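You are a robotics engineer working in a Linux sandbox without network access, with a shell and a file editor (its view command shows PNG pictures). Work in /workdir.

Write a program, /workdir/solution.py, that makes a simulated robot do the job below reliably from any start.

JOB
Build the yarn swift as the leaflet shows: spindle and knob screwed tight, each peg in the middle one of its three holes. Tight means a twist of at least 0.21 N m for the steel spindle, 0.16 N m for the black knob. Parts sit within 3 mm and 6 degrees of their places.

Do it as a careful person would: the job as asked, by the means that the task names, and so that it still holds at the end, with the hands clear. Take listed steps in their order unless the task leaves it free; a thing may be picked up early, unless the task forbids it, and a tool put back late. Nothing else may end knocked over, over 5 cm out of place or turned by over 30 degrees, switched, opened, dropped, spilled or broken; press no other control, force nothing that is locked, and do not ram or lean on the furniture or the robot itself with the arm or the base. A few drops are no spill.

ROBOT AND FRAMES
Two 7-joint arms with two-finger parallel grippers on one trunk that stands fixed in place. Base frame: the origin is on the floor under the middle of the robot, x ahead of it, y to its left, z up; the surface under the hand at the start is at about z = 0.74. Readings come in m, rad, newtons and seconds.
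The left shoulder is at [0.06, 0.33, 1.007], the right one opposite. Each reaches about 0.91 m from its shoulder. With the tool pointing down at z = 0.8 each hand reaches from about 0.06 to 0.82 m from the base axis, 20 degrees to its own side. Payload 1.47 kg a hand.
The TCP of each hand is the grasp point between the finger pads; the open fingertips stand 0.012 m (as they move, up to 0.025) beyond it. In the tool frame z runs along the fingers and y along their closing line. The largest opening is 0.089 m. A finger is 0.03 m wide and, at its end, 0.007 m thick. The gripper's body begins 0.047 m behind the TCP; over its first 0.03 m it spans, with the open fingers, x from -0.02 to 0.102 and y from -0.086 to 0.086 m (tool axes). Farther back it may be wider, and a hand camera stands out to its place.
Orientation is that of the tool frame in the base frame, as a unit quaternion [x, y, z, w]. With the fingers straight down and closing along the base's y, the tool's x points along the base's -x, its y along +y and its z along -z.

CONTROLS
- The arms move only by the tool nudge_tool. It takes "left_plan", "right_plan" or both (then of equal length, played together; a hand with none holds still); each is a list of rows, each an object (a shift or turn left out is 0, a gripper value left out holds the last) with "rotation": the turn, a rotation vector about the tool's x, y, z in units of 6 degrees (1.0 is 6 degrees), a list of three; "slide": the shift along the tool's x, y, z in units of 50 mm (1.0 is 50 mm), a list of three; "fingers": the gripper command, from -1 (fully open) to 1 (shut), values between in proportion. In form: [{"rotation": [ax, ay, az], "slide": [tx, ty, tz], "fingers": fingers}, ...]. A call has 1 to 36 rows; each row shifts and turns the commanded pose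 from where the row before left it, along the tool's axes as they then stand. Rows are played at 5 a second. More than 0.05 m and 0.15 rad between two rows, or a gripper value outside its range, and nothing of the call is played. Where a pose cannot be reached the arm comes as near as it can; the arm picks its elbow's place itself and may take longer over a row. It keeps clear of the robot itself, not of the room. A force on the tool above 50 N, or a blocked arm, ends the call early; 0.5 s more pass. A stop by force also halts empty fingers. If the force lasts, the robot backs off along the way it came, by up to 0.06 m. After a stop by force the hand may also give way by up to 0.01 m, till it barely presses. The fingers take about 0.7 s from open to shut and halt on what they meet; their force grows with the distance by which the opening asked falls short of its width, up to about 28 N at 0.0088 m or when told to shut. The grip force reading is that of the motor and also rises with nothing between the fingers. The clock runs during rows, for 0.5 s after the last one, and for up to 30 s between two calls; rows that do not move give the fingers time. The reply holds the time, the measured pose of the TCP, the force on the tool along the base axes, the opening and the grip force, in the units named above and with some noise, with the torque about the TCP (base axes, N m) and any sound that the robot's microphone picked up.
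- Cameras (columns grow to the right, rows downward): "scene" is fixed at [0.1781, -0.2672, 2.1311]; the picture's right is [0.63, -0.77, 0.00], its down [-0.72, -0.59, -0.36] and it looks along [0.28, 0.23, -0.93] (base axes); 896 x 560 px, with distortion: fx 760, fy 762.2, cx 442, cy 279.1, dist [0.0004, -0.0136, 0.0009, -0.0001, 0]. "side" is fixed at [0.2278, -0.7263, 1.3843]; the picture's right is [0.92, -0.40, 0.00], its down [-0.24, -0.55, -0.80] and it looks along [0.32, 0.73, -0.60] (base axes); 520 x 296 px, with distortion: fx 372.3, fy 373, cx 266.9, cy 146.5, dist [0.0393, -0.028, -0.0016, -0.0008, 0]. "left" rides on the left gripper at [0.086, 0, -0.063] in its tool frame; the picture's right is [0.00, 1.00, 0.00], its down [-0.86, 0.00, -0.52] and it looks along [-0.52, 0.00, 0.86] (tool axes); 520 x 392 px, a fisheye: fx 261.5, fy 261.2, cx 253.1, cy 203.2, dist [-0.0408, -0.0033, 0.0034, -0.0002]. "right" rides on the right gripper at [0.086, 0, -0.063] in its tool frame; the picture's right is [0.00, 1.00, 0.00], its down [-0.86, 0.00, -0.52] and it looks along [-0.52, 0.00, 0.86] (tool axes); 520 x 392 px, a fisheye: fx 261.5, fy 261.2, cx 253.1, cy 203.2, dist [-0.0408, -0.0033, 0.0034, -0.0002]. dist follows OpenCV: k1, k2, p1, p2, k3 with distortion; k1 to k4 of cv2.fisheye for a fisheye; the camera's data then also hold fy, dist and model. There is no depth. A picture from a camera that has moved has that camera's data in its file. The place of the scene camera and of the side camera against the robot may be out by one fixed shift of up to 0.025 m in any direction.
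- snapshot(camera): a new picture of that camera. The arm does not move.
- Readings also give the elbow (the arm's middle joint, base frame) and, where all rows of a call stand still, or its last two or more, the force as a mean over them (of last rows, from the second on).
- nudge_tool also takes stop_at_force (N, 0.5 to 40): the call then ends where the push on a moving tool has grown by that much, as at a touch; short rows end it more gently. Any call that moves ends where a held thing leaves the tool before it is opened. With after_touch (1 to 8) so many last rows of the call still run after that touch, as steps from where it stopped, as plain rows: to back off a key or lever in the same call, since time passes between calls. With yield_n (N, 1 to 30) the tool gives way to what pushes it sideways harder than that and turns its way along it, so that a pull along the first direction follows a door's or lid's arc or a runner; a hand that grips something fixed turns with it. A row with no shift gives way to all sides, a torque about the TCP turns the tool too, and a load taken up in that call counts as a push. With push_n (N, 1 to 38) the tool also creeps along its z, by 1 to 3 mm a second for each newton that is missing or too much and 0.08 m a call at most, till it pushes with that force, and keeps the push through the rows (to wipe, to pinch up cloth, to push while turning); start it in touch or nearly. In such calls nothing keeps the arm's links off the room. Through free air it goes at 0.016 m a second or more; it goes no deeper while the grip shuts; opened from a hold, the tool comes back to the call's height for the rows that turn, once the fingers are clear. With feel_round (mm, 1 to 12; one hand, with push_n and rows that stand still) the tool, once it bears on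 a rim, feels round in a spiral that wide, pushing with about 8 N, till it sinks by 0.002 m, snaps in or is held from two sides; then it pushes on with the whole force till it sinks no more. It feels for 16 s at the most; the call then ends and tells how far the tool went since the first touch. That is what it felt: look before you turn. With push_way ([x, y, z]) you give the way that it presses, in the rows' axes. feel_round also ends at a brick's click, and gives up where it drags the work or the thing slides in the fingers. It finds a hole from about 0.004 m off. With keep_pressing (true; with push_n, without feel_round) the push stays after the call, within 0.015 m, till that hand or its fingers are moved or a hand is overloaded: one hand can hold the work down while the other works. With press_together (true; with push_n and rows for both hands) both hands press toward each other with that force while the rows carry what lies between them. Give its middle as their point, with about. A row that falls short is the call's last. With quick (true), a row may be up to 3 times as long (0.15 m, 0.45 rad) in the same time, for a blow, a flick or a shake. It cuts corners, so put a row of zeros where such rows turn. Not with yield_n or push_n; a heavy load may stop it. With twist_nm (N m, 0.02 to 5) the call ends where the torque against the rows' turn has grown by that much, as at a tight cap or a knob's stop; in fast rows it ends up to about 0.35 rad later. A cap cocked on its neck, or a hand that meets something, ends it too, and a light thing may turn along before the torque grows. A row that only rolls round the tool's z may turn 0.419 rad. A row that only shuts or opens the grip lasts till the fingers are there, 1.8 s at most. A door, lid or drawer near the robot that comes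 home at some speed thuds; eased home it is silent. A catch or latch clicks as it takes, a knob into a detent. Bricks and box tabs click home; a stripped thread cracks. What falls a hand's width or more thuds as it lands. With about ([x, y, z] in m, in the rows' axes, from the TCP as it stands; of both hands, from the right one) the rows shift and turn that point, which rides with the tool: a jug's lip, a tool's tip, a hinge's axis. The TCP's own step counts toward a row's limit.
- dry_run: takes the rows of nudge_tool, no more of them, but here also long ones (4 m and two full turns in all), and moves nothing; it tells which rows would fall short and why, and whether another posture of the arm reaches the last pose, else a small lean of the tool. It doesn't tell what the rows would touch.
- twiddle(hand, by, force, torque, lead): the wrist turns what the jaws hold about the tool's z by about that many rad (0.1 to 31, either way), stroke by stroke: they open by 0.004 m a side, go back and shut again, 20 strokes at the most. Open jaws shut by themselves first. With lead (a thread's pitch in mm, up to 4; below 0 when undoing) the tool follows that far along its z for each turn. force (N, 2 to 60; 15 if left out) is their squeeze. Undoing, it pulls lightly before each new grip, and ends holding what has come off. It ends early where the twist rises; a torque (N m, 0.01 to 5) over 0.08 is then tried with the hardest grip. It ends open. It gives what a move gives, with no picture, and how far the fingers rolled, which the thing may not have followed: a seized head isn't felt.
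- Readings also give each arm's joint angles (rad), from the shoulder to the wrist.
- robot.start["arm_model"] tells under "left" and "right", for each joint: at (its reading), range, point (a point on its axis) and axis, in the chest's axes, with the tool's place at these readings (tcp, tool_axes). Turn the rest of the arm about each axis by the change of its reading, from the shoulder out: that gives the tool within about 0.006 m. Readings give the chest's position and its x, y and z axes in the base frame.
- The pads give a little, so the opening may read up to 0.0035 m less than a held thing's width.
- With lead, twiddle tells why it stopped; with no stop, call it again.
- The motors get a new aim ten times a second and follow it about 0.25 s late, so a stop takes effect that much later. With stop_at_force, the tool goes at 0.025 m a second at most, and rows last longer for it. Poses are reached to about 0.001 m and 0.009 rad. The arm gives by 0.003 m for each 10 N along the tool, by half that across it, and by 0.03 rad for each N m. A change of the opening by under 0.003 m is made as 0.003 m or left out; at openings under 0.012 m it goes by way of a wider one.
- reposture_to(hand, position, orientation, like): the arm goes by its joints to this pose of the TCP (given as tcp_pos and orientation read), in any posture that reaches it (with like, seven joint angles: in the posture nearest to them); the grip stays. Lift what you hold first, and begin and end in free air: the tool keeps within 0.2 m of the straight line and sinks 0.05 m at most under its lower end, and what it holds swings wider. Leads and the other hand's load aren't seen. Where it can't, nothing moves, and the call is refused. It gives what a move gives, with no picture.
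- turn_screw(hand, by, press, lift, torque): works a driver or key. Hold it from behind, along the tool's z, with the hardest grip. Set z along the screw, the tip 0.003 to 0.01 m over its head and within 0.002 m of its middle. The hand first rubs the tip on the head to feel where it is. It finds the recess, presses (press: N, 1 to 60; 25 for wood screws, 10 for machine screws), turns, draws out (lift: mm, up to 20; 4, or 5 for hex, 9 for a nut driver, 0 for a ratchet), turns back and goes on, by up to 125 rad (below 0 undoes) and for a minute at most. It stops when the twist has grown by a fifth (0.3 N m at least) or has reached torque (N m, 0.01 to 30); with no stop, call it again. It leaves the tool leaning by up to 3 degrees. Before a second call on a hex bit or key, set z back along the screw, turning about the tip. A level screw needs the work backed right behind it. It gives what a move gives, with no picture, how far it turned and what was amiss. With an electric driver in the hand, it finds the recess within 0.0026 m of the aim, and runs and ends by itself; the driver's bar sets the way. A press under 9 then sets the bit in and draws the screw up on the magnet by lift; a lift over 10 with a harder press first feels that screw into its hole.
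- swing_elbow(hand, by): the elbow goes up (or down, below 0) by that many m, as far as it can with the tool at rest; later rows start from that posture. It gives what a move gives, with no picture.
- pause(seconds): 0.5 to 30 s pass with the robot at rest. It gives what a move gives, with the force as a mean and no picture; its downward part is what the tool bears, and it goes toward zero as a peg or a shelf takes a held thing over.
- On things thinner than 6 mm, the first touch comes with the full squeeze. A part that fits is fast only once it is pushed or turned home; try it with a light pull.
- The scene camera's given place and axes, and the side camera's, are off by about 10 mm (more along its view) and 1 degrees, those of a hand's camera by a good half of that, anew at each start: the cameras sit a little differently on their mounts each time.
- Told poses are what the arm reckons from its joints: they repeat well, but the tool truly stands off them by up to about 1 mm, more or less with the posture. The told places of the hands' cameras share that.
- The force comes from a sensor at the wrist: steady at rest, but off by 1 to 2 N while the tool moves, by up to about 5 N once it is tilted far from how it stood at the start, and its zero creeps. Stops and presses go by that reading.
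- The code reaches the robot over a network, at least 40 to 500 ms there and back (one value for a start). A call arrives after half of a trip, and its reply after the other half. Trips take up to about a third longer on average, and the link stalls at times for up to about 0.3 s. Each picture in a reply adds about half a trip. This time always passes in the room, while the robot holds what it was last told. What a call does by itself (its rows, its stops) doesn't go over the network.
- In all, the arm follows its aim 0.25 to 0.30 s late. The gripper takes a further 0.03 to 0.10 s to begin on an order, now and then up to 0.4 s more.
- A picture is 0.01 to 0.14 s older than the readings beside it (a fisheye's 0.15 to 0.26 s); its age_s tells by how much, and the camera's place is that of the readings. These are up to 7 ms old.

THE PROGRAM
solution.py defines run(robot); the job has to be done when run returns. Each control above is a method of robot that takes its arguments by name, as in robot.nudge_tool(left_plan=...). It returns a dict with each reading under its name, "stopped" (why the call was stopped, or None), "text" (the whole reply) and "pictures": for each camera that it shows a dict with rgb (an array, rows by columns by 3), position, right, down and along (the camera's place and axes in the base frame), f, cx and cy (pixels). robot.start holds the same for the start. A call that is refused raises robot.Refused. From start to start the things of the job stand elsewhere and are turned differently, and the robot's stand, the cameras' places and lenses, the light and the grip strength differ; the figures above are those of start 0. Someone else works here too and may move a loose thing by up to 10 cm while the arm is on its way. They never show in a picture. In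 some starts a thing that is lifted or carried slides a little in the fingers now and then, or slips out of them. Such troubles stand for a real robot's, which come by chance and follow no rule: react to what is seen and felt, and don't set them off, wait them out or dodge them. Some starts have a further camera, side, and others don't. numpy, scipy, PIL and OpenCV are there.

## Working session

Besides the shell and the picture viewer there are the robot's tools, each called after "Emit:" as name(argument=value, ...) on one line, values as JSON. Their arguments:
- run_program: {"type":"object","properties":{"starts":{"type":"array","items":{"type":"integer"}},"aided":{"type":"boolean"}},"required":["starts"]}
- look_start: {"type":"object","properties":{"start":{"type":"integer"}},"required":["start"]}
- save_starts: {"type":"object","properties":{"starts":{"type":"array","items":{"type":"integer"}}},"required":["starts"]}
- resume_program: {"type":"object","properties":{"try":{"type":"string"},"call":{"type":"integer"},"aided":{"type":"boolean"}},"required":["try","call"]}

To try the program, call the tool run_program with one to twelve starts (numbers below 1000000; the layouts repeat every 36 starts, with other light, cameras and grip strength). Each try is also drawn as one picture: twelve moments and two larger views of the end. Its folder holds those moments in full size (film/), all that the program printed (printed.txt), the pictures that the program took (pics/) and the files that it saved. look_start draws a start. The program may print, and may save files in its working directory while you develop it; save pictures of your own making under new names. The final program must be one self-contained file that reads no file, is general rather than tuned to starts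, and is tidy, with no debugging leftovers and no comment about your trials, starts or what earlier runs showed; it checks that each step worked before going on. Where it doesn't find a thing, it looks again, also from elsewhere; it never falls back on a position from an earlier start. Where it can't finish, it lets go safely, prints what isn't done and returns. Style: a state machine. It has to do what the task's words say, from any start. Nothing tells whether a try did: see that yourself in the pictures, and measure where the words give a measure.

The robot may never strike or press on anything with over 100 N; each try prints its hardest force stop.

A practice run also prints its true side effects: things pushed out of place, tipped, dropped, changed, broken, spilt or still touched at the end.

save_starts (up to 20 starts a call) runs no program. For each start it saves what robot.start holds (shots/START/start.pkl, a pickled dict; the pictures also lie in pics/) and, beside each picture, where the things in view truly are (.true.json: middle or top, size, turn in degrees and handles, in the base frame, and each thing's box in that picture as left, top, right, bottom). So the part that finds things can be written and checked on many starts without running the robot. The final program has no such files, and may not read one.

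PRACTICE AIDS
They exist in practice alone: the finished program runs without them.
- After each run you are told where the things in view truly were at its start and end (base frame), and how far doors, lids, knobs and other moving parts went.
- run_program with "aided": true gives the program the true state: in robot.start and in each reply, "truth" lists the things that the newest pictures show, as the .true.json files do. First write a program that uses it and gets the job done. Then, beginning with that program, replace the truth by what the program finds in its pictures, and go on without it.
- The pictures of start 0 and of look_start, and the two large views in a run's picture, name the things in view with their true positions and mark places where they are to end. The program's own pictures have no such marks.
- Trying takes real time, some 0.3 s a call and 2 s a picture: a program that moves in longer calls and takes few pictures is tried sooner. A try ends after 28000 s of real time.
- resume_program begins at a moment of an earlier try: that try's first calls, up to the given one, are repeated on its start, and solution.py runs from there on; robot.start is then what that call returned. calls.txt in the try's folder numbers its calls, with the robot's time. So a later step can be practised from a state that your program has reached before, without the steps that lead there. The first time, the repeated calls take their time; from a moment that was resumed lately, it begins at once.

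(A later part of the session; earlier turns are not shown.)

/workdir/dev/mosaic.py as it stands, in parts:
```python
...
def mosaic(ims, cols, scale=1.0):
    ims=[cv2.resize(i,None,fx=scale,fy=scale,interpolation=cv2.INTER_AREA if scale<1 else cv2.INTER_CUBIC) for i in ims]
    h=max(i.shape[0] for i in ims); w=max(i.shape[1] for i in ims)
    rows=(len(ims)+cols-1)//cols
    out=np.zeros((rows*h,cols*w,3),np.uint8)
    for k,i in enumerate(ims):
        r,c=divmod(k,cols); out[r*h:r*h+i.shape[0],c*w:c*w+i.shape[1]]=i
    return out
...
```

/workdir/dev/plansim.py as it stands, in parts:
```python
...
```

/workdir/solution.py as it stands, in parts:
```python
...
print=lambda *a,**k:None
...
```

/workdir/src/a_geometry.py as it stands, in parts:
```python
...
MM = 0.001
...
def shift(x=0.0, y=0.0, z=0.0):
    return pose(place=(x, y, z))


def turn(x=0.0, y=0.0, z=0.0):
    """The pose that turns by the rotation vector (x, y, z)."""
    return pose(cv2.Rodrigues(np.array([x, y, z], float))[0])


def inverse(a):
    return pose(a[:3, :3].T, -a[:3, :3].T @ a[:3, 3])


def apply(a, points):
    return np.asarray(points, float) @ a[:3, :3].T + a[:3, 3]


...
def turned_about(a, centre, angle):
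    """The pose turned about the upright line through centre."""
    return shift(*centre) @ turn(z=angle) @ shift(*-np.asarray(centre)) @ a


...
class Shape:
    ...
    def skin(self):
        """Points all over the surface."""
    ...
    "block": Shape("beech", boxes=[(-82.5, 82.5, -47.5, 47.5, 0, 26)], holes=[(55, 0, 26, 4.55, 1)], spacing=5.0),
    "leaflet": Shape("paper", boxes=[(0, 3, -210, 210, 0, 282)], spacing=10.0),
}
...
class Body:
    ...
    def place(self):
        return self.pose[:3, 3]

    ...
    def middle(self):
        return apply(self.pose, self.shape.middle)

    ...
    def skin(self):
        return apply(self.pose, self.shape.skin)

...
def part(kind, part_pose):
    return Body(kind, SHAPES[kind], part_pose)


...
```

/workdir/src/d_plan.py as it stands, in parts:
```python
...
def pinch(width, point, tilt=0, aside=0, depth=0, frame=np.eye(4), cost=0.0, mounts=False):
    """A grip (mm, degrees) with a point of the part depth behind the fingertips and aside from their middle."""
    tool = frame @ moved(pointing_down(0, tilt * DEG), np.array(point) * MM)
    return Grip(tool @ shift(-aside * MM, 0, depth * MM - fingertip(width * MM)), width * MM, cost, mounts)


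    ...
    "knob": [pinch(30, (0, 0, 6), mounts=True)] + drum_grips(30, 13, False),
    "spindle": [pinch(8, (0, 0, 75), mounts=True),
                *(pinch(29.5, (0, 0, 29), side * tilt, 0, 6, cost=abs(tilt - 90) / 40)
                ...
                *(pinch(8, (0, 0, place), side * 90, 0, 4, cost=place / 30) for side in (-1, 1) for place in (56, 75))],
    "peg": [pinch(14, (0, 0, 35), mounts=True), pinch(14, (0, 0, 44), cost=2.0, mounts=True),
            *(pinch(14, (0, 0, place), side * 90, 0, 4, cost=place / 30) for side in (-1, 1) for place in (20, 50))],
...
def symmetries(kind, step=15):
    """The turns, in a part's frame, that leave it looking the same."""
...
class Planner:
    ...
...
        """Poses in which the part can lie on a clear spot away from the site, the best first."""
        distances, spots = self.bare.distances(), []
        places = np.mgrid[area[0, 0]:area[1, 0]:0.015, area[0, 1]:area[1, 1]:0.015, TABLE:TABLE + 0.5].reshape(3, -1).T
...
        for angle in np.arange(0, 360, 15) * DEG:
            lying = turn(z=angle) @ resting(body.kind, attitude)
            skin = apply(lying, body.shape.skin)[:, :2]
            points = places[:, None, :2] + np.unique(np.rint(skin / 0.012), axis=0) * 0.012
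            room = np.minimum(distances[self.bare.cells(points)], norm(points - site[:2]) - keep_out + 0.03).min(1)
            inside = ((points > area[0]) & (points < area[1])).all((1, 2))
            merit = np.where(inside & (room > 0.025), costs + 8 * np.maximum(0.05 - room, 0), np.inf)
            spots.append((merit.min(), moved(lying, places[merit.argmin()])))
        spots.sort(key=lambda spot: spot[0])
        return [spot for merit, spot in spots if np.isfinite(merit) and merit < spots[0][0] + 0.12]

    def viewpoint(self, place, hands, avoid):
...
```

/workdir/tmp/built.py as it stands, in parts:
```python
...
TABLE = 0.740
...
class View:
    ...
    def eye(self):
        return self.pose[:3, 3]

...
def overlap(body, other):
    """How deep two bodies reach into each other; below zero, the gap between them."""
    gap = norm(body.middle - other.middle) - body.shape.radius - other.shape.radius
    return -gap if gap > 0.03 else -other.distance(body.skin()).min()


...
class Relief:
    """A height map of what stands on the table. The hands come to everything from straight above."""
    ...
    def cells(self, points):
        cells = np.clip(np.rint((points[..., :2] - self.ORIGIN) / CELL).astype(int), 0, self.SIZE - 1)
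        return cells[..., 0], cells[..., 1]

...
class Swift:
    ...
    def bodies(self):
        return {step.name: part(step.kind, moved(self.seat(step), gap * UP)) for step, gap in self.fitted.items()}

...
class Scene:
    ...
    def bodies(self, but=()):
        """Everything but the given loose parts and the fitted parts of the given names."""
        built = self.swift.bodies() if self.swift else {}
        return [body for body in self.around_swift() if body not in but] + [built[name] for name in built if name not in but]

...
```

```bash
        self.sight_load(hand, self.rig.look(hand))
        tool = goal @ inverse(load.body.pose)
        self.rig.move(hand, moved(tool, 0.04 * UP))
        if self.lower(hand, tool) > 6 * MM:
            raise Mishap(f"the {load.body.kind} met something before the table")
        self.release(hand, stance.opening)
        return load.body.at(part_pose @ stance.variant)

    def aim(self, step, view):
        """The step's seat, by the part that takes it as this view shows it."""
        self.sight_swift([view])
        swift, others = self.scene.swift, self.scene.bodies(but=[step.on]) + list(self.carried().values())
        base = swift.bodies()[step.on]
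        match = fit(base, [view], others, (0.8, 0.8, 0, 0, 0, 0.5 if step.on in BARS else 0), reaches=(3, 3, 3))
        note("aim", step.on, (match.body.place - base.place) * 1000, match.share, match.count)  #DEV
        return (match.body.pose @ inverse(base.pose) if match else np.eye(4)) @ swift.seat(step)

    def enter(self, hand, step, variant):
        """Brings the load into or onto what takes it; gives the tool's pose for the part at home."""
        rig, load = self.rig, self.loads[hand]
        aside = shift(y=0.04 if step.kind.endswith("arm") else 0.0)
        lookout = self.scene.swift.seat(step) @ variant @ aside @ inverse(load.body.pose)
        self.travel(hand, moved(lookout, (step.entry - step.home + 0.025) * UP), rest=3)
        view = rig.look(hand)
        self.sight_load(hand, view)
        home = self.aim(step, view) @ variant @ inverse(load.body.pose)
        entry = moved(home, (step.entry - step.home) * UP)
        rig.move(hand, moved(entry, 0.018 * UP))
        rig.move_exactly(hand, moved(entry, 4 * MM * UP))
        if rig.move(hand, moved(entry, -6 * MM * UP), 1.5 * MM, stop_at_force=TOUCH) and step.kind != "knob":
            note("entry stop", (rig.pose(hand) - entry)[:3, 3] * 1000, rig.force(hand))  #DEV
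            if (rig.pose(hand) - entry)[2, 3] > -2.5 * MM:
                rig.play(hand, [STILL] * 2, push_n=5, feel_round=4, push_way=(-UP @ entry[:3, :3]).tolist())
                note("felt", (rig.pose(hand) - entry)[:3, 3] * 1000, rig.force(hand), rig.readings["stopped"])  #DEV
                home = moved(home, (rig.pose(hand) - entry)[:3, 3] * [1, 1, 0])
        return home

    def screw_in(self, hand, step):
        """Runs the load down its thread, stroke by stroke, until it begins to bear."""
        rig, width, start = self.rig, self.loads[hand].grip.width, self.rig.pose(hand)
        needed, turned = step.drive / PITCH * 2 * np.pi, 0.0
        for stroke in itertools.count():
            before = rig.twist(hand)
            late = {"twist_nm": 0.06} if turned > 0.5 * needed else {}
            seated = rig.play(hand, rig.roll_rows(before + STROKE_END), push_n=3, **late)
            turned += before - rig.twist(hand)
            note("stroke", turned, (rig.pose(hand) - start)[:3, 3] * 1000, rig.force(hand), rig.readings[f"{hand}_moment"][2], seated)  #DEV
            if stroke == 1 and not rig.move(hand, moved(rig.pose(hand), 4 * MM * UP), 0.7 * MM, stop_at_force=1.8):
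                raise Mishap(f"the {step.name}'s thread has not caught")
            if seated or turned > needed + np.pi:
                return
            tool = rig.pose(hand)
            regrip = moved(tool, start[:3, 3] - min(turned / needed, 1) * step.drive * UP - tool[:3, 3])
            rig.play(hand, [fingers_row(width + 0.012)] + rig.rows(hand, [regrip])
                     + rig.roll_rows(rig.twist(hand) - STROKE_END) + [STILL, fingers_row(0.0)])

    def hold_swift(self, stance, name):
        """Grips a fitted part."""
        def sight(view):
            self.sight_swift([view])
            return self.scene.swift.bodies()[name].pose

        self.grip(stance, self.scene.swift.bodies()[name].pose, sight)

    def turn_about(self, hand, centre, angle, step, **options):
        """Turns the tool about the upright line through centre, at the height of the TCP."""
        tool, count = self.rig.pose(hand), int(abs(angle) / step) + 1
        about = apply(inverse(tool), np.r_[centre[:2], tool[2, 3]])
        rows = [{"rotation": (UP @ tool[:3, :3] * angle / count / (6 * DEG)).tolist()}] * count
        return self.rig.play(hand, rows, about=about.tolist(), **options)
EOF
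cat > src/g_machine.py <<'EOF'


# ---------------------------------------------------------------------------------------------
# The state machine
# ---------------------------------------------------------------------------------------------

class State(Enum):
    SURVEY = auto()
    NEXT_STEP = auto()
    CLEAR_WAY = auto()
    TURN_ARMS = auto()
    FETCH = auto()
    MOUNT = auto()
    CHECK = auto()
    TIGHTEN = auto()
    INSPECT = auto()
    RECOVER = auto()
    GIVE_UP = auto()
    DONE = auto()


PEG_STATION = 115 * DEG
MOST_MISHAPS = 5


class Builder(Hands):
    """Each state is the method of its name, which gives the next state."""

    def __init__(self, robot):
        super().__init__(robot)
        self.step = STEPS[0]
        self.transfer = None
        self.turning = 0.0
        self.mishaps = Counter()
        self.trouble = ""

    def run(self, state=State.SURVEY):
        while state is not State.DONE:
            mark(self, state)  #DEV
            try:
                state = getattr(self, f"on_{state.name.lower()}")()
            except Mishap as mishap:
                self.trouble = f"{self.step.name}: {mishap}"
                self.mishaps[self.step] += 1
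                print(self.trouble)
                state = State.RECOVER if self.mishaps[self.step] <= MOST_MISHAPS else State.GIVE_UP

    def on_survey(self):
        rig, scene = self.rig, self.scene
        for hand in HANDS:
            rig.reposture(hand, self.parking(hand))
        views = self.survey()
        known = []
        for kind in BARS:
            known.append(part(kind, candidates(kind, np.eye(4), views, known, WHOLE_TABLE, TABLE, 1)[0]))
        rig.mounts = calibrate(views, known, rig.mounts)
        scene.loose = known
        block = search_block(views, scene.bodies())
        scene.socketed = {part("peg", np.eye(4)): socket for socket in PEG_SOCKETS}
        scene.loose += scene.socketed
        scene.set_block(block)
        scene.fixtures["leaflet"] = search_leaflet(views, scene.bodies())
        for kind in ("spacer", "ring", "ring", "knob"):
            scene.loose.append(search(kind, ATTITUDES[kind][:1], views, scene.bodies(), most=1))
        scene.loose.append(search_spindle_at(block, views, scene.bodies()))
        scene.clutter = search_clutter(views, scene.bodies())
        points = np.vstack([scene.area] + [body.skin()[:, :2] for body in scene.loose])
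        scene.area = np.array([points.min(0), points.max(0)])
        scene.swift = scene.choose_site()
        note("site", scene.swift.centre, np.degrees(scene.swift.yaws["beech foot"]))  #DEV
        return State.NEXT_STEP

    def peg_hand(self):
        return "left" if self.scene.fixtures["block"].place[1] > self.scene.swift.centre[1] else "right"

    def peg_turn(self, step):
        """How far the arms must turn, clockwise where it is far, to bring a peg's hole to its station."""
        swift = self.scene.swift
        angle = SIDE[self.peg_hand()] * PEG_STATION - bearing(swift.seat(step)[:3, 3] - swift.centre)
        return wrap(angle + 135 * DEG) - 135 * DEG

    def arms_offset(self):
        """How far the arms must turn to stand to the feet as in the leaflet."""
        yaws = self.scene.swift.yaws
        return wrap(yaws["beech foot"] + STEP["beech arm"].angle - yaws["beech arm"] + 60 * DEG, np.pi) - 60 * DEG

    def on_next_step(self):
        scene, swift = self.scene, self.scene.swift
        for step in swift.fitted:
            if step.kind in ("spindle", "knob") and step not in swift.tight:
                self.step = step
                self.turning = wrap(self.arms_offset(), np.pi / 2) if step.kind == "knob" else 0.0
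                return State.TURN_ARMS if abs(self.turning) > 6 * DEG else State.TIGHTEN
        pending = [step for step in STEPS if step not in swift.fitted]
        if not pending:
            self.turning = self.arms_offset()
            return State.TURN_ARMS if abs(self.turning) > 3 * DEG else State.INSPECT
        self.step = pending[0]
        if self.step.kind == "peg":
            self.step = max(pending, key=self.peg_turn)
            self.turning = self.peg_turn(self.step)
            if abs(self.turning) > 20 * DEG:
                return State.TURN_ARMS
        if scene.in_the_way(swift, self.step):
            return State.CLEAR_WAY
        body, seat = scene.part_for(self.step), swift.seat(self.step)
        if self.step is STEPS[0] and np.allclose(body.pose, seat, atol=1e-4):
            scene.remove(body)
            swift.add(self.step)
            return State.NEXT_STEP
        return State.FETCH

    def plan_aside(self, body, for_both=False):
        """A transfer that lays the part on a free spot, as near as can be to its usual attitude."""
        scene, planner = self.scene, self.planner(targets=[body])
        room = FEET_ROOM if body.kind in ("spacer", "spindle", "beech arm", "walnut foot") else ARMS_ROOM
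        for attitude in ATTITUDES[body.kind]:
            spots = planner.free_spots(body, attitude, scene.area, scene.swift.centre, room + 0.012, for_both)
            if transfer := planner.carry(body, GRIPS[body.kind], np.eye(4), spots, HOVER):
                return transfer
        return None

    def lay_aside(self, body, transfer):
        self.pick(body, transfer.take)
        self.scene.loose.append(self.put_down(transfer.give, np.eye(4)))

    def on_clear_way(self):
        for body in sorted(self.scene.in_the_way(self.scene.swift, self.step), key=lambda body: body.shape.radius):
            if transfer := self.plan_aside(body):
                note("aside", body.kind, transfer.take.hand, transfer.cost, transfer.give.variant[:2, 3])  #DEV
                self.lay_aside(body, transfer)
                return State.NEXT_STEP
        raise Mishap("the parts in the way cannot be moved")

    def plan_fetch(self, body):
        step, planner = self.step, self.planner(targets=[body])
        seat = moved(self.scene.swift.seat(step), step.drive * UP * (step.kind != "peg"))
        grips = [grip for grip in GRIPS[body.kind] if grip.mounts]
        hands = [self.peg_hand()] if step.kind == "peg" else HANDS
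        options = {"rise": step.entry - step.home + 0.03}
        if step.kind in ("spindle", "knob"):
            options["sequel"] = lambda tool: [tool @ turn(z=angle) for angle in np.arange(0.5, 4.1, 0.5)]
        return (planner.carry(body, grips, seat, symmetries(body.kind), hands, **options)
                or planner.hand_over(body, grips, seat, symmetries(body.kind), hands, **options))

    def on_fetch(self):
        body = self.scene.part_for(self.step)
        self.transfer = transfer = self.plan_fetch(body)
        if transfer is None:
            if transfer := self.plan_aside(body, for_both=True):
                note("regrasp", body.kind, transfer.take.hand, transfer.cost, transfer.give.variant[:2, 3])  #DEV
                self.lay_aside(body, transfer)
                return State.NEXT_STEP
            raise Mishap(f"there is no way to grip the {body.kind}")
        note("plan", transfer.take.hand, transfer.give.hand, transfer.take.cost, transfer.take.grip.cost, transfer.give.cost, transfer.take.opening * 1000)  #DEV
        self.pick(body, transfer.take)
        if transfer.receiver:
            self.hand_over(transfer)
        return State.MOUNT

    def on_mount(self):
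        step, swift, give = self.step, self.scene.swift, self.transfer.give
        if step is STEPS[0]:
            self.put_down(give, swift.seat(step))
            swift.add(step)
            return State.CHECK
        holder = self.hold_arm(OTHER[give.hand]) if step.kind == "peg" else None
        home = self.enter(give.hand, step, give.variant)
        if holder:
            gap = self.press(give.hand, home)
        else:
            gap = self.lower(give.hand, moved(home, step.drive * UP))
        note("gap", gap * 1000, self.rig.force(give.hand))  #DEV
        if gap > 3 * MM:
            raise Mishap("it does not go home")
        if step.kind in ("spindle", "knob"):
            self.screw_in(give.hand, step)
        self.release(give.hand, max(give.opening, 0.04 if holder else 0.0), (0.09 if holder else 0.06) * UP)
        swift.add(step)
        if holder:
            self.release(holder.hand, holder.opening)
        return State.CHECK

    def press(self, hand, home):
        """Presses a peg in, ever harder; gives how far it stays from home."""
        for force in (8, 14):
            self.rig.move(hand, moved(home, -(4 + 0.6 * force) * MM * UP), 1.5 * MM, stop_at_force=force)
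            note("press", force, (self.rig.pose(hand) - home)[:3, 3] * 1000, self.rig.force(hand), self.rig.force(OTHER[hand]))  #DEV
        return (self.rig.pose(hand) - home)[2, 3]

    def hold_arm(self, hand):
        """Grips the far end of the arm that takes the peg, so that it cannot tip."""
        swift, step = self.scene.swift, self.step
        arm = swift.bodies()[step.on].pose
        stance = self.planner(hand, ROTOR).hold([hand], ARM_HOLDS, arm, [turn(z=step.angle + np.pi)])
        if stance is None:
            raise Mishap("there is no way to hold the arm")
        self.hold_swift(stance, step.on)
        return stance

    def on_check(self):
        swift, view = self.scene.swift, self.rig.look(self.transfer.give.hand)
        self.sight_swift([view])
        body = swift.bodies()[self.step.name]
        match = fit(body, [view], self.scene.bodies(but=[self.step.name]), (0.7, 0.7, 3, 0, 0, 0), reaches=(5, 4, 3, 3))
        note("check", (match.body.place - body.place) * 1000, match.share, match.count, match.shown)  #DEV
        return State.NEXT_STEP

    def plan_tightening(self):
        """A stance that holds a foot, the foot's name, and a stance of the other hand that turns the screw."""
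        step, swift, plans = self.step, self.scene.swift, []
        bodies, grips = swift.bodies(), COLLAR_HOLDS if step.kind == "spindle" else GRIPS["knob"][:1]
        for name in BARS[2:]:
            planner = self.planner(targets=[name])
            for hand, end in itertools.product(HANDS, symmetries(name)):
                if holder := planner.hold([hand], FOOT_HOLDS, bodies[name].pose, [end]):
                    holding = Body("gripper", gripper(holder.opening), holder.tool(bodies[name].pose))
                    worker = self.planner(targets=[step.name], extra=[holding]).hold(
                        [OTHER[hand]], grips, bodies[step.name].pose, symmetries(step.kind),
                        sequel=lambda tool: arc(tool, swift.centre, -1.0, 0.26))
                    if worker:
                        apart = norm(apply(worker.tool(bodies[step.name].pose), [0, 0, -0.25]) - apply(holding.pose, [0, 0, -0.25]))
                        plans.append((holder.cost + worker.cost + 30 * max(0.3 - apart, 0), holder, name, worker))
        if not plans:
            raise Mishap("there is no way to hold the feet")
        note("tighten plan", min(plan[0] for plan in plans), len(plans))  #DEV
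        return min(plans, key=lambda plan: plan[0])[1:]

    def on_tighten(self):
        rig, swift = self.rig, self.scene.swift
        holder, foot, worker = self.plan_tightening()
        self.park(worker.hand)
        self.hold_swift(holder, foot)
        for _ in range(12):
            self.hold_swift(worker, self.step.name)
            tight = self.turn_about(worker.hand, swift.centre, -0.85, 0.04, twist_nm=TIGHT)
            note("torque", tight, rig.torque(worker.hand, swift.centre), rig.torque(holder.hand, swift.centre), rig.force(worker.hand), rig.readings["stopped"])  #DEV
            if tight:
                self.turn_about(worker.hand, swift.centre, -0.08, 0.03)
                note("more", rig.torque(worker.hand, swift.centre), rig.torque(holder.hand, swift.centre))  #DEV
            self.release(worker.hand, worker.opening)
            if tight:
                swift.tight.add(self.step)
                break
        self.park(worker.hand)
        self.release(holder.hand, holder.opening)
        if self.step not in swift.tight:
            raise Mishap("it does not get tight")
        return State.NEXT_STEP

    def on_turn_arms(self):
        swift, planner = self.scene.swift, self.planner(targets=ROTOR)
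        bodies = swift.bodies()
        for angle in self.turning * np.array([1, 0.5, 0.25]):
            stances = {name: planner.hold(HANDS, ARM_HOLDS, bodies[name].pose, symmetries(name),
                                          sequel=lambda tool: arc(tool, swift.centre, angle, 0.15)) for name in BARS[:2]}
            if name := min(filter(stances.get, stances), key=lambda name: stances[name].cost, default=None):
                break
        else:
            raise Mishap("there is no way to turn the arms")
        stance = stances[name]
        note("turn", name, stance.hand, stance.cost, np.degrees(angle))  #DEV
        self.park(OTHER[stance.hand])
        yaw = swift.yaws[name]
        self.hold_swift(stance, name)
        angle += yaw - swift.yaws[name]
        self.turn_about(stance.hand, swift.centre, angle, 0.08)
        note("turned", self.rig.torque(stance.hand, swift.centre), self.rig.force(stance.hand))  #DEV
        swift.spin(BARS[:2], angle)
        self.release(stance.hand, stance.opening)
        self.sight_swift([self.rig.look(stance.hand)])
        return State.NEXT_STEP

    def on_inspect(self):
        self.sight_swift(self.look_at(self.scene.swift.centre + 0.1 * UP, 2))
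        for hand in HANDS:
            self.park(hand)
        print("The swift is built.")
        return State.DONE

    def on_recover(self):
        return State.GIVE_UP

    def on_give_up(self):
        print("Not done")
        return State.DONE


def run(robot):
    Builder(robot).run()
EOF
python3 - <<'EOF'
p='/workdir/src/a_geometry.py'; s=open(p).read()
s=s.replace("import itertools\nfrom dataclasses import dataclass\n","import itertools\nfrom collections import Counter\nfrom dataclasses import dataclass\nfrom enum import Enum, auto\n")
open(p,'w').write(s)
p='/workdir/src/d_plan.py'; s=open(p).read()
s=s.replace("def carry(self, body, grips, goal, variants, rise, hands=HANDS):","def carry(self, body, grips, goal, variants, hands=HANDS, **options):")
s=s.replace("def hand_over(self, body, grips, goal, variants, rise, hands=HANDS):","def hand_over(self, body, grips, goal, variants, hands=HANDS, **options):")
s=s.replace("goal, variants, False, rise)","goal, variants, False, **options)")
s=s.replace("def free_spots(self, body, attitude, area, site, keep_out):","def free_spots(self, body, attitude, area, site, keep_out, for_both):")
s=s.replace("""        reach = np.min([norm((places - arm.pivots[0])[:, :2]) for arm in self.arms.values()], 0)
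        costs = norm(places - body.middle) + 4 * np.maximum(reach - 0.6, 0) + 4 * np.maximum(0.3 - reach, 0)
""","""        near, far = np.sort([norm((places - arm.pivots[0])[:, :2]) for arm in self.arms.values()], 0)
        costs = norm(places - body.middle) + 4 * np.maximum((far if for_both else near) - 0.62, 0) + 4 * np.maximum(0.3 - near, 0)
""")
open(p,'w').write(s)
p='/workdir/src/g_machine.py'; s=open(p).read()
s=s.replace("np.eye(4), spots, HOVER)","np.eye(4), spots)")
open(p,'w').write(s)
EOF
cat > dev/devtail.py <<'EOF'


# ---- development wrapper (never in the final program) ----
import pickle, time, traceback, base64, zlib
DEV = {"log": [], "marks": [], "notes": [], "resume": None, "quiet": False, "hook": None}


def _fmt(v):
    if isinstance(v, (float, np.floating)): return "%.2f" % v
    if isinstance(v, np.ndarray): return "[" + " ".join("%.1f" % a if abs(a) >= 1 or a == 0 else "%.2f" % a for a in v.ravel()) + "]"
    return str(v)


def note(*a):
    DEV["notes"].append("   %d " % len(DEV["log"]) + " ".join(map(_fmt, a)))
    if DEV.get("echo"): print(DEV["notes"][-1])


def _freeze(b):
    return pickle.dumps(_plain({k: v for k, v in vars(b).items() if k != "rig"} | {"mounts": b.rig.mounts}, {}))


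def _plain(o, memo):
    if isinstance(o, Shape): return ("@shape", next(k for k, s in SHAPES.items() if s is o))
    if isinstance(o, Step): return ("@step", o.name)
    if isinstance(o, Enum): return ("@state", o.name)
    if isinstance(o, Counter): return ("@counter", [(_plain(k, memo), v) for k, v in o.items()])
    if isinstance(o, dict): return ("@dict", [(_plain(k, memo), _plain(v, memo)) for k, v in o.items()])
    if isinstance(o, (list, set, tuple)): return ("@" + type(o).__name__, [_plain(v, memo) for v in o])
    if type(o).__name__ == "View": return None
    if hasattr(o, "__dict__"):
        if id(o) in memo: return ("@ref", memo[id(o)])
        memo[id(o)] = n = len(memo)
        return ("@obj", type(o).__name__, n, _plain(vars(o), memo))
    return o


def _thaw(o, memo):
    if not isinstance(o, tuple): return o
    t = o[0]
    if t == "@shape": return SHAPES[o[1]]
    if t == "@step": return STEP[o[1]]
    if t == "@state": return State[o[1]]
    if t == "@counter": return Counter({_thaw(k, memo): v for k, v in o[1]})
    if t == "@dict": return {_thaw(k, memo): _thaw(v, memo) for k, v in o[1]}
    if t == "@ref": return memo[o[1]]
    if t == "@obj":
        c = globals()[o[1]]
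        x = memo[o[2]] = Scene() if c is Scene else object.__new__(c)
        vars(x).update(_thaw(o[3], memo)); return x
    return {"@list": list, "@set": set, "@tuple": tuple}[t](_thaw(v, memo) for v in o[1])


def mark(b, state):
    DEV["marks"].append((len(DEV["log"]), state.name, _freeze(b)))
    if state is not State.NEXT_STEP:
        DEV["notes"].append("%d t=%.0f %s %s" % (len(DEV["log"]), b.rig.readings.get("time_s", 0), state.name, b.step.name))
        if DEV.get("echo"): print(DEV["notes"][-1])
    if DEV["hook"]: DEV["hook"](b, state)


def restore(robot, blob):
    b = Builder(robot); d = _thaw(pickle.loads(blob), {})
    b.rig.mounts = d.pop("mounts"); vars(b).update(d); return b


class Logger:
    def __init__(s, robot, start): s.robot, s.start, s.Refused = robot, start, robot.Refused
    def __getattr__(s, name):
        def f(**k):
            try: r = getattr(s.robot, name)(**k)
            except s.Refused as e:
                DEV["log"].append((name, k, str(e))); note("REFUSED", name, e); raise
            DEV["log"].append((name, k, r))
            for line in r["text"].split("\n"):
                if any(w in line for w in ("heard", "out of reach", "left the tool", "blocked", "fell short", "kept clear")): note("!!", line[:200])
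            return r
        return f


def run(robot):
    t0 = time.time(); start = robot.start
    if DEV["resume"]:
        first, state, blob = pickle.loads(zlib.decompress(base64.b64decode(DEV["resume"])))
        start = {**first, **{k: v for k, v in start.items() if k != "pictures"}}
    try:
        lg = Logger(robot, start)
        if DEV["resume"]:
            lg.start = {**start, **lg.pause(seconds=0.5), "pictures": first["pictures"]}
            b = restore(lg, blob)
            DEV.get("main", lambda b, s: b.run(s))(b, State[state])
        else: Builder(lg).run()
    except Exception:
        print(traceback.format_exc()[-700:])
    finally:
        print("calls", len(DEV["log"]), "real %.0f" % (time.time() - t0))
        open("notes.txt", "w").write("\n".join(DEV["notes"]) + "\n")
        pickle.dump((start, DEV["log"], DEV["marks"]), open("log.pkl", "wb"))
EOF
cat > dev/build.py <<'EOF'
"""build.py final | dev [extra.py] | resume RUN CALL [extra.py]"""
import sys,glob,re,pickle,zlib,base64
src=''.join(open(f).read() for f in sorted(glob.glob('/workdir/src/[a-z]_*.py')))
mode=sys.argv[1]
if mode=='final': out=''.join(l for l in src.splitlines(True) if not l.rstrip().endswith('#DEV'))
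else:
    out=src+open('/workdir/dev/devtail.py').read(); rest=sys.argv[2:]
    if mode=='resume':
        start,log,marks=pickle.load(open(f'/workdir/runs/{rest[0]}/log.pkl','rb'))
        n,state,blob=[m for m in marks if m[0]==int(rest[1])][0]
        first={k:start[k] for k in ('arm_model','chest axes','chest position')}; first['pictures']={h:{k:v for k,v in start['pictures'][h].items() if k!='rgb'} for h in ('left','right')}
        out+='\nDEV["resume"]=%r\n'%base64.b64encode(zlib.compress(pickle.dumps((first,state,blob)))); rest=rest[2:]; print('resume at',n,state)
    for f in rest: out+='\n'+open(f).read()
open('/workdir/solution.py','w').write(out); compile(out,'solution.py','exec'); print(len(out.splitlines()),'lines')
EOF
sed -i "s#^_src=.*#_src=''.join(open(f).read() for f in sorted(glob.glob('/workdir/src/[a-z]_*.py')))+open('/workdir/dev/devtail.py').read()#" dev/lib.py
cat > dev/plansim.py <<'EOF'
"""Kinematic dry run of the planner on the 36 true layouts (no vision, no physics)."""
from lib import *
import built, truth as TR
K14=pickle.load(open('/workdir/tmp/known014.pkl','rb'))
def scene_of(n):
    T=TR.truth(n); sc=Scene(); pegs=[np.array(t['centre']) for t in T if t['name']=='wooden peg']
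    key='/workdir/runs/014_start%d'%n
    if key in K14:
        for k,p in K14[key]:
            if k in('block','leaflet'): sc.fixtures[k]=part(k,p)
            elif k!='peg': sc.loose.append(part(k,p))
    else:
        for t in T:
            k=NAMES.get(t['name'],t['name'])
            if k in SHAPES and k not in('peg','block','leaflet') and 'centre' in t:
                c=t['centre']
                if k=='spindle':
                    p=turn(z=t['yaw']*DEG+np.pi/2)@resting(k,ATTITUDES[k][0]); p=moved(p,[c[0],c[1],TABLE])
                else: p=shift(c[0],c[1],TABLE)@turn(z=t['yaw']*DEG)
                sc.loose.append(part(k,p))
        y=[t['yaw'] for t in T if t['name']=='wooden peg'][0]*DEG; y=wrap(y,np.pi/2); c=np.mean(pegs,0)+0.025*level(y)
        sc.fixtures['block']=part('block',shift(c[0],c[1],TABLE)@turn(z=y))
        sc.fixtures['leaflet']=part('leaflet',shift(max(0.79,max(b.skin()[:,0].max() for b in sc.loose if abs(b.place[1])<0.2)+0.02),0,TABLE)@turn(y=LEAFLET_LEAN))
    sc.socketed={part('peg',np.eye(4)):s for s in PEG_SOCKETS}; sc.loose+=sc.socketed; sc.set_block(sc.fixtures['block'])
    pts=np.vstack([sc.area]+[b.skin()[:,:2] for b in sc.loose]); sc.area=np.array([pts.min(0),pts.max(0)])
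    return sc
class Fake:
    Refused=KeyError
    def __init__(s,n): s.start=TR.start(n)
class Sim(Builder):
    def say(s,x): s.out.append(x)
    def lay_aside(s,body,t):
        s.scene.remove(body); s.scene.loose.append(body.at(t.give.variant)); s.say('ASIDE(%s %.1f)'%(body.kind,t.cost))
    def pick(s,body,st): s.scene.remove(body)
    def hand_over(s,t): s.say('H%.2f'%t.meeting[2,3])
    def on_mount(s):
        t=s.transfer; s.say('%s:%s%.1f'%(''.join(w[:2] for w in s.step.name.split()),t.give.hand[0],t.cost))
        if s.step.kind=='peg':
            s.parked=set(HANDS); st=s.hold_arm(OTHER[t.give.hand]); s.say('h%.1f'%st.cost)
        s.scene.swift.add(s.step); return State.NEXT_STEP
    def hold_swift(s,*a): pass
    def park(s,h): pass
    def turn_about(s,*a,**k): return True
    def release(s,*a): pass
    def sight_swift(s,v): pass
    def on_inspect(s): return State.DONE
def simulate(n,edit=None):
    b=Sim(Fake(n)); b.out=[]; b.parked=set(HANDS); b.rig.look=lambda h:None; b.rig.readings=dict(b.rig.readings,stopped=None)
    b.scene=scene_of(n); kinds=[x.kind for x in b.scene.loose]
    if len(kinds)<13: return print(n,'incomplete truth')
    b.scene.swift=b.scene.choose_site(); t0=time.time(); DEV['notes'].clear()
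    if edit: edit(b)
    b.run(State.NEXT_STEP)
    extra=[' '.join(l.split()[1:]) .replace('tighten plan','T').replace('turn ','').replace(' arm','') for l in DEV['notes'] if 'tighten plan' in l or ' turn ' in l]
    print(n,b.scene.swift.centre[:2].round(2),' '.join(b.out),'|' ,'; '.join(extra) if VERB else '','%.0fs'%(time.time()-t0),flush=True)
VERB=False
if __name__=='__main__':
    VERB=len(sys.argv)<6
    for n in map(int,sys.argv[1:]): simulate(n)
EOF
cd dev && python3 plansim.py 0 2 7 2>&1 | tail -20
```

```text
0 [0.49 0.03] ASIDE(walnut arm 2.2) befo:l2.7 wafo:r4.8 H0.81 sp:r7.3 sp:r3.1 lori:l6.3 bear:l3.2 waar:l3.0 upri:r3.7 kn:r4.4 pe4:l2.9 h1.8 pe1:l2.3 h1.8 pe2:l2.3 h1.8 pe3:l2.3 h1.8 | T 4.43 4; T 5.62 7; beech left 1.64 -90.00; walnut left 1.64 -90.00; beech left 1.64 -90.00; walnut left 1.74 -90.00 13s
2 [ 0.49 -0.05] ASIDE(beech arm 1.9) ASIDE(walnut arm 1.7) befo:r2.9 wafo:r3.8 H0.81 sp:r9.8 sp:r3.6 lori:r3.6 bear:l2.0 waar:r2.2 upri:r3.3 kn:r4.2 pe1:l3.1 h1.7 pe2:l2.6 h1.7 pe3:l2.4 h1.7 pe4:l2.5 h1.7 | T 5.33 4; T 5.51 6; walnut left 1.88 -90.00; beech left 1.88 -90.00; walnut left 1.88 -90.00; beech left 1.99 -90.00 9s
7 [ 0.51 -0.11] ASIDE(walnut arm 2.6) befo:l3.3 wafo:r4.6 sp:l6.6 sp:r3.7 lori:r5.4 bear:l2.7 waar:l2.7 upri:r3.7 ASIDE(knob 4.8) kn:l4.0 pe4:l3.2 h1.7 pe1:l2.7 h1.7 pe2:l2.6 h1.7 pe3:l2.7 h1.7 | T 4.91 3; T 5.48 8; beech right 1.73 -90.00; walnut left 2.04 -90.00; beech left 2.04 -90.00; walnut left 2.15 -90.00 40s
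```

```bash
cd /workdir/dev && (OMP_NUM_THREADS=1 python3 plansim.py $(seq 1 2 35) > ../tmp/p1.txt 2>&1 &) ; OMP_NUM_THREADS=1 python3 plansim.py $(seq 4 2 34) > ../tmp/p2.txt 2>&1; sleep 30; cat ../tmp/p1.txt ../tmp/p2.txt | sed -E 's/ pe[1-4]:l[0-3]\.[0-9] h[12]\.[0-9]//g; s/ [a-z]+:[lr][0-3]\.[0-9]//g' | cut -c1-220
```

```text
1 [ 0.54 -0.02] ASIDE(walnut arm 2.0) befo:r4.4 wafo:l4.4 H0.81 sp:r5.2 sp:l4.6 kn:r4.1 |  18s
3 [ 0.52 -0.02] ASIDE(beech arm 2.1) wafo:l4.3 H0.81 sp:r9.8 sp:r4.4 ASIDE(knob 7.2) kn:l4.2 |  28s
5 [ 0.53 -0.13] ASIDE(knob 2.4) ASIDE(walnut arm 2.3) wafo:r4.7 H0.86 sp:r5.3 sp:r4.4 upri:r6.4 kn:r4.8 |  17s
7 [ 0.51 -0.11] ASIDE(walnut arm 2.6) wafo:r4.6 sp:l6.6 lori:r5.4 ASIDE(knob 4.8) kn:l4.0 |  37s
9 [ 0.52 -0.03] ASIDE(beech arm 2.1) ASIDE(walnut arm 3.2) wafo:r4.0 H0.81 sp:r6.0 sp:r4.8 upri:r4.8 ASIDE(knob 3.7) |  23s
spindle: there is no way to grip the spindle
Not done
11 [ 0.52 -0.03] ASIDE(spacer 2.2) ASIDE(walnut arm 1.8) |  1s
13 [ 0.55 -0.02] wafo:r4.0 H0.81 sp:r5.5 ASIDE(knob 1.7) |  8s
15 [ 0.48 -0.05] ASIDE(walnut arm 2.6) befo:l4.2 H0.81 sp:r6.4 sp:r4.9 ASIDE(knob 4.4) kn:l4.1 |  25s
17 [ 0.53 -0.03] ASIDE(spacer 2.2) ASIDE(walnut arm 2.5) H0.81 sp:r5.2 upri:r7.6 kn:r4.3 |  12s
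19 [0.52 0.  ] ASIDE(spacer 2.0) ASIDE(walnut arm 2.3) wafo:l4.2 H0.81 sp:r6.6 upri:r6.8 kn:r4.4 |  9s
21 [ 0.49 -0.08] ASIDE(walnut arm 2.8) H0.81 sp:r4.7 upri:r7.7 |  11s
23 [ 0.52 -0.1 ] ASIDE(walnut arm 2.6) H0.81 sp:r8.8 lori:r6.7 kn:r4.4 |  15s
4 [ 0.52 -0.03] ASIDE(walnut arm 2.3) H0.81 sp:r5.6 lori:r4.8 kn:r4.3 |  9s
6 [ 0.59 -0.04] ASIDE(walnut arm 2.6) wafo:r5.2 H0.81 sp:r6.7 kn:r5.6 |  5s
spindle: there is no way to grip the spindle
Not done
8 [ 0.45 -0.1 ] ASIDE(ring 2.6) ASIDE(walnut arm 3.3) |  1s
10 [ 0.53 -0.09] ASIDE(walnut arm 2.5) wafo:r4.2 H0.81 sp:r4.8 lori:r4.4 ASIDE(ring 6.2) kn:r4.3 |  16s
12 [ 0.52 -0.03] wafo:r4.5 sp:l6.3 lori:r4.9 ASIDE(walnut arm 2.1) upri:r4.3 ASIDE(knob 6.0) |  32s
walnut foot: there is no way to grip the walnut foot
Not done
14 [ 0.52 -0.05] ASIDE(spacer 2.1) |  2s
16 [ 0.52 -0.03] H0.81 sp:r5.4 sp:r4.5 ASIDE(walnut arm 2.1) upri:r5.5 kn:r4.1 |  11s
18 [ 0.55 -0.07] ASIDE(walnut arm 2.4) H0.81 sp:r5.8 sp:r5.0 upri:r7.7 kn:r4.3 |  24s
spindle: there is no way to grip the spindle
Not done
20 [ 0.48 -0.07] ASIDE(walnut arm 2.1) wafo:l4.2 |  1s
22 [0.5  0.01] ASIDE(walnut arm 2.3) sp:l5.6 upri:r7.8 kn:r4.5 |  15s
24 [ 0.56 -0.02] wafo:r4.6 H0.81 sp:r5.6 sp:r4.6 lori:l5.5 kn:r4.2 |  20s
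26 [ 0.48 -0.11] ASIDE(knob 2.2) ASIDE(walnut arm 1.8) wafo:l5.1 H0.81 sp:r6.8 upri:r5.1 kn:r4.2 |  12s
28 [ 0.52 -0.02] ASIDE(walnut arm 2.3) wafo:r6.4 H0.81 sp:r6.3 upri:r5.9 kn:r4.5 |  15s
spindle: there is no way to grip the spindle
Not done
30 [ 0.55 -0.06] ASIDE(walnut arm 2.5) wafo:r4.0 |  1s
32 [ 0.53 -0.13] ASIDE(walnut arm 2.4) wafo:r4.6 H0.81 sp:r5.7 kn:r4.5 |  6s
34 [ 0.48 -0.05] ASIDE(ring 1.9) ASIDE(walnut arm 2.3) H0.81 sp:r14.2 kn:r6.1 |  6s
```

```bash
cd /workdir/dev && sleep 45; tail -7 ../tmp/p1.txt | sed -E 's/ pe[1-4]:l[0-3]\.[0-9] h[12]\.[0-9]//g; s/ [a-z]+:[lr][0-3]\.[0-9]//g' | cut -c1-200; cat > t20.py <<'EOF'
from plansim import *
ims=[]
for n in (2,8,11,20,25,30,34,31):
    sc=scene_of(n); sp=[b for b in sc.loose if b.kind=='spindle'][0]; bl=sc.fixtures['block']
    rel=inverse(bl.pose)@sp.pose
    print(n,'collar in block',apply(rel,[0,0,.029])*1000,'axis',rel[:3,2],'gap %.1f'%(-overlap(sp,bl)*1000),'leaf %.0f'%(-overlap(sp,sc.fixtures['leaflet'])*1000), sp.middle)
    R=Relief(np.vstack([b.skin() for b in sc.bodies()])); r,c=R.cells(sp.middle)
    im=np.uint8(np.clip((R.maps[0][r-70:r+70,c-70:c+70][::-1,::-1]-TABLE)/0.06*255,0,255)); im=cv2.cvtColor(cv2.resize(im,None,fx=2,fy=2,interpolation=0),cv2.COLOR_GRAY2BGR); cv2.putText(im,str(n),(4,16),0,.6,(0,0,255),2); ims.append(im)
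cv2.imwrite('../tmp/m.png',mosaic(ims,4))
EOF
python3 t20.py
```

```text
21 [ 0.49 -0.08] ASIDE(walnut arm 2.8) H0.81 sp:r4.7 upri:r7.7 |  11s
23 [ 0.52 -0.1 ] ASIDE(walnut arm 2.6) H0.81 sp:r8.8 lori:r6.7 kn:r4.4 |  15s
25 [ 0.52 -0.1 ] ASIDE(walnut arm 2.5) wafo:r4.1 H0.81 sp:r7.8 kn:r5.3 |  7s
27 [ 0.53 -0.08] ASIDE(walnut arm 2.3) H0.81 sp:r6.2 kn:r4.1 |  6s
29 [0.5  0.01] ASIDE(walnut arm 2.8) H0.81 sp:r5.9 upri:r6.1 kn:r4.3 |  14s
31 [ 0.51 -0.1 ] ASIDE(walnut arm 1.8) wafo:r4.5 H0.86 sp:r5.6 sp:r4.4 upri:r8.0 kn:r4.3 |  14s
33 [ 0.55 -0.02] ASIDE(ring 2.7) ASIDE(ring 2.3) ASIDE(walnut arm 2.2) wafo:r4.6 sp:l6.5 sp:r4.9 kn:r4.2 |  10s
2 collar in block [110.483 -15.034  15.733] axis [-0.102  0.984 -0.148] gap 12.4 leaf 29 [0.753 0.166 0.752]
8 collar in block [102.999  35.527  15.733] axis [-0.663  0.734 -0.148] gap 3.2 leaf 37 [0.754 0.335 0.752]
11 collar in block [100.086 -39.716  15.733] axis [ 0.201  0.968 -0.148] gap 1.4 leaf 54 [0.719 0.209 0.752]
20 collar in block [ 91.812 -59.086  15.733] axis [-0.979 -0.137 -0.148] gap -0.9 leaf 50 [0.707 0.212 0.752]
25 collar in block [100.061  51.782  15.733] axis [-0.83   0.539 -0.148] gap 2.6 leaf 51 [0.679 0.306 0.752]
30 collar in block [ 79.616 -36.459  15.733] axis [ 0.711  0.687 -0.148] gap -12.6 leaf 21 [0.741 0.178 0.752]
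34 collar in block [189.556  -3.957  15.733] axis [-0.749  0.645 -0.148] gap 45.2 leaf 15 [0.776 0.333 0.752]
31 collar in block [217.283 -20.956  15.733] axis [-0.02   0.989 -0.148] gap 66.6 leaf 25 [0.755 0.188 0.752]
```

View /workdir/tmp/m.png

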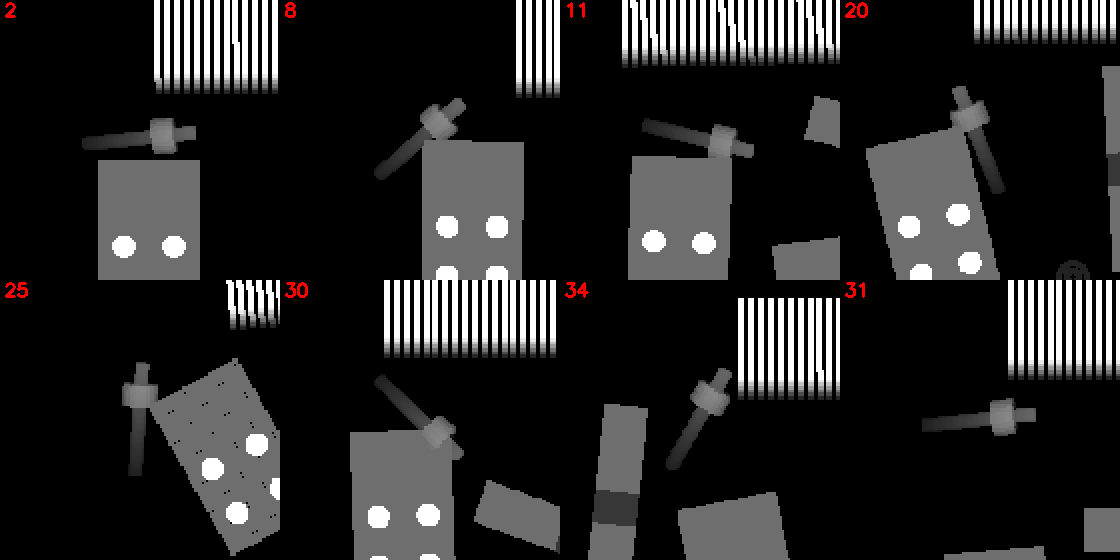

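```bash
cd /workdir && python3 - <<'EOF'
p='/workdir/src/a_geometry.py'; s=open(p).read()
s=s.replace("boxes=[(0, 3, -210, 210, 0, 282)], spacing=10.0)","boxes=[(0, 3, -210, 210, 0, 282)], spacing=5.5)")
open(p,'w').write(s)
p='/workdir/src/d_plan.py'; s=open(p).read()
a=s.index('    "spindle": [pinch(8'); b=s.index('    "peg": [pinch(14')
s=s[:a]+'''    "spindle": [pinch(8, (0, 0, 75), mounts=True), pinch(8, (0, 0, 84), cost=1.5, mounts=True),
                *(pinch(29.5, (0, 0, 29), side * tilt, 0, 6, cost=abs(tilt - 90) / 40)
                  for side in (-1, 1) for tilt in (70, 90, 110)),
                *(pinch(16, (0, 0, radius), 0, aside, frame=shift(z=29 * MM) @ turn(x=np.pi / 2), cost=radius / 4 + abs(aside) / 12)
                  for radius in (7, 9) for aside in (-8, 0, 8)),
                *(pinch(8, (0, 0, place), side * 90, 0, 3.5, cost=place / 25) for side in (-1, 1) for place in (56, 63, 80))],
'''+s[b:]
s=s.replace("""        return [spot for merit, spot in spots if np.isfinite(merit) and merit < spots[0][0] + 0.12]
""","""        turns = symmetries(body.kind, 90) if len(body.shape.drums) and abs(attitude[2, 2]) < 0.99 else [np.eye(4)]
        return [spot @ each for merit, spot in spots if np.isfinite(merit) and merit < spots[0][0] + 0.12 for each in turns]
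""")
open(p,'w').write(s)
p='/workdir/dev/plansim.py'; s=open(p).read()
s=s.replace("if abs(b.place[1])<0.2)+0.02)","if abs(b.middle[1])<0.3)+0.02)")
s=s.replace("        sc.fixtures['block']=part('block',shift(c[0],c[1],TABLE)@turn(z=y))\n","""        sc.fixtures['block']=part('block',shift(c[0],c[1],TABLE)@turn(z=y))
        sp=[b for b in sc.loose if b.kind=='spindle']
        if sp and overlap(sp[0],sc.fixtures['block'])>0.002: sp[0].pose=turned_about(sp[0].pose,sp[0].middle,np.pi)
""")
open(p,'w').write(s)
EOF
cd dev; (OMP_NUM_THREADS=1 python3 plansim.py 8 11 14 2 25 34 > ../tmp/p1.txt 2>&1 &) ; OMP_NUM_THREADS=1 python3 plansim.py 20 30 35 3 23 31 > ../tmp/p2.txt 2>&1; sleep 5; cat ../tmp/p1.txt ../tmp/p2.txt | sed -E 's/ pe[1-4]:l[0-3]\.[0-9] h[12]\.[0-9]//g; s/ [a-z]+:[lr][0-3]\.[0-9]//g' | cut -c1-220
```

```text
spindle: there is no way to grip the spindle
Not done
8 [ 0.45 -0.1 ] ASIDE(ring 2.6) ASIDE(walnut arm 3.3) |  2s
11 [ 0.52 -0.03] ASIDE(spacer 2.2) ASIDE(walnut arm 1.8) ASIDE(spindle 10.6) H0.81 sp:r4.0 upri:r4.2 kn:r4.1 |  9s
walnut foot: there is no way to grip the walnut foot
Not done
14 [ 0.52 -0.05] ASIDE(spacer 2.1) |  2s
spindle: there is no way to grip the spindle
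Not done
2 [ 0.49 -0.05] ASIDE(beech arm 1.9) ASIDE(walnut arm 1.7) |  2s
25 [ 0.52 -0.1 ] ASIDE(walnut arm 2.5) wafo:r4.1 H0.81 sp:r8.2 kn:r5.3 |  7s
34 [ 0.48 -0.05] ASIDE(ring 1.9) ASIDE(walnut arm 2.3) H0.81 sp:r14.2 kn:r6.1 |  7s
20 [ 0.48 -0.07] ASIDE(walnut arm 2.1) wafo:l4.2 H0.81 sp:r8.7 sp:r4.4 upri:r6.3 ASIDE(knob 7.6) kn:r4.1 |  21s
30 [ 0.55 -0.06] ASIDE(walnut arm 2.5) wafo:r4.0 H0.81 sp:r8.8 kn:r6.1 |  5s
35 [0.56 0.08] wafo:r6.3 H0.81 sp:r6.9 sp:r4.7 upri:l5.8 kn:r4.8 |  15s
3 [ 0.52 -0.02] ASIDE(beech arm 2.1) wafo:l4.3 H0.81 sp:r6.0 sp:r4.2 ASIDE(knob 6.0) kn:l4.2 |  39s
23 [ 0.52 -0.1 ] ASIDE(walnut arm 2.6) H0.81 sp:r8.8 lori:r6.7 kn:r4.4 |  14s
31 [ 0.51 -0.1 ] ASIDE(walnut arm 1.8) wafo:r4.5 H0.86 sp:r5.6 sp:r4.4 upri:r8.0 kn:r4.3 |  13s
```

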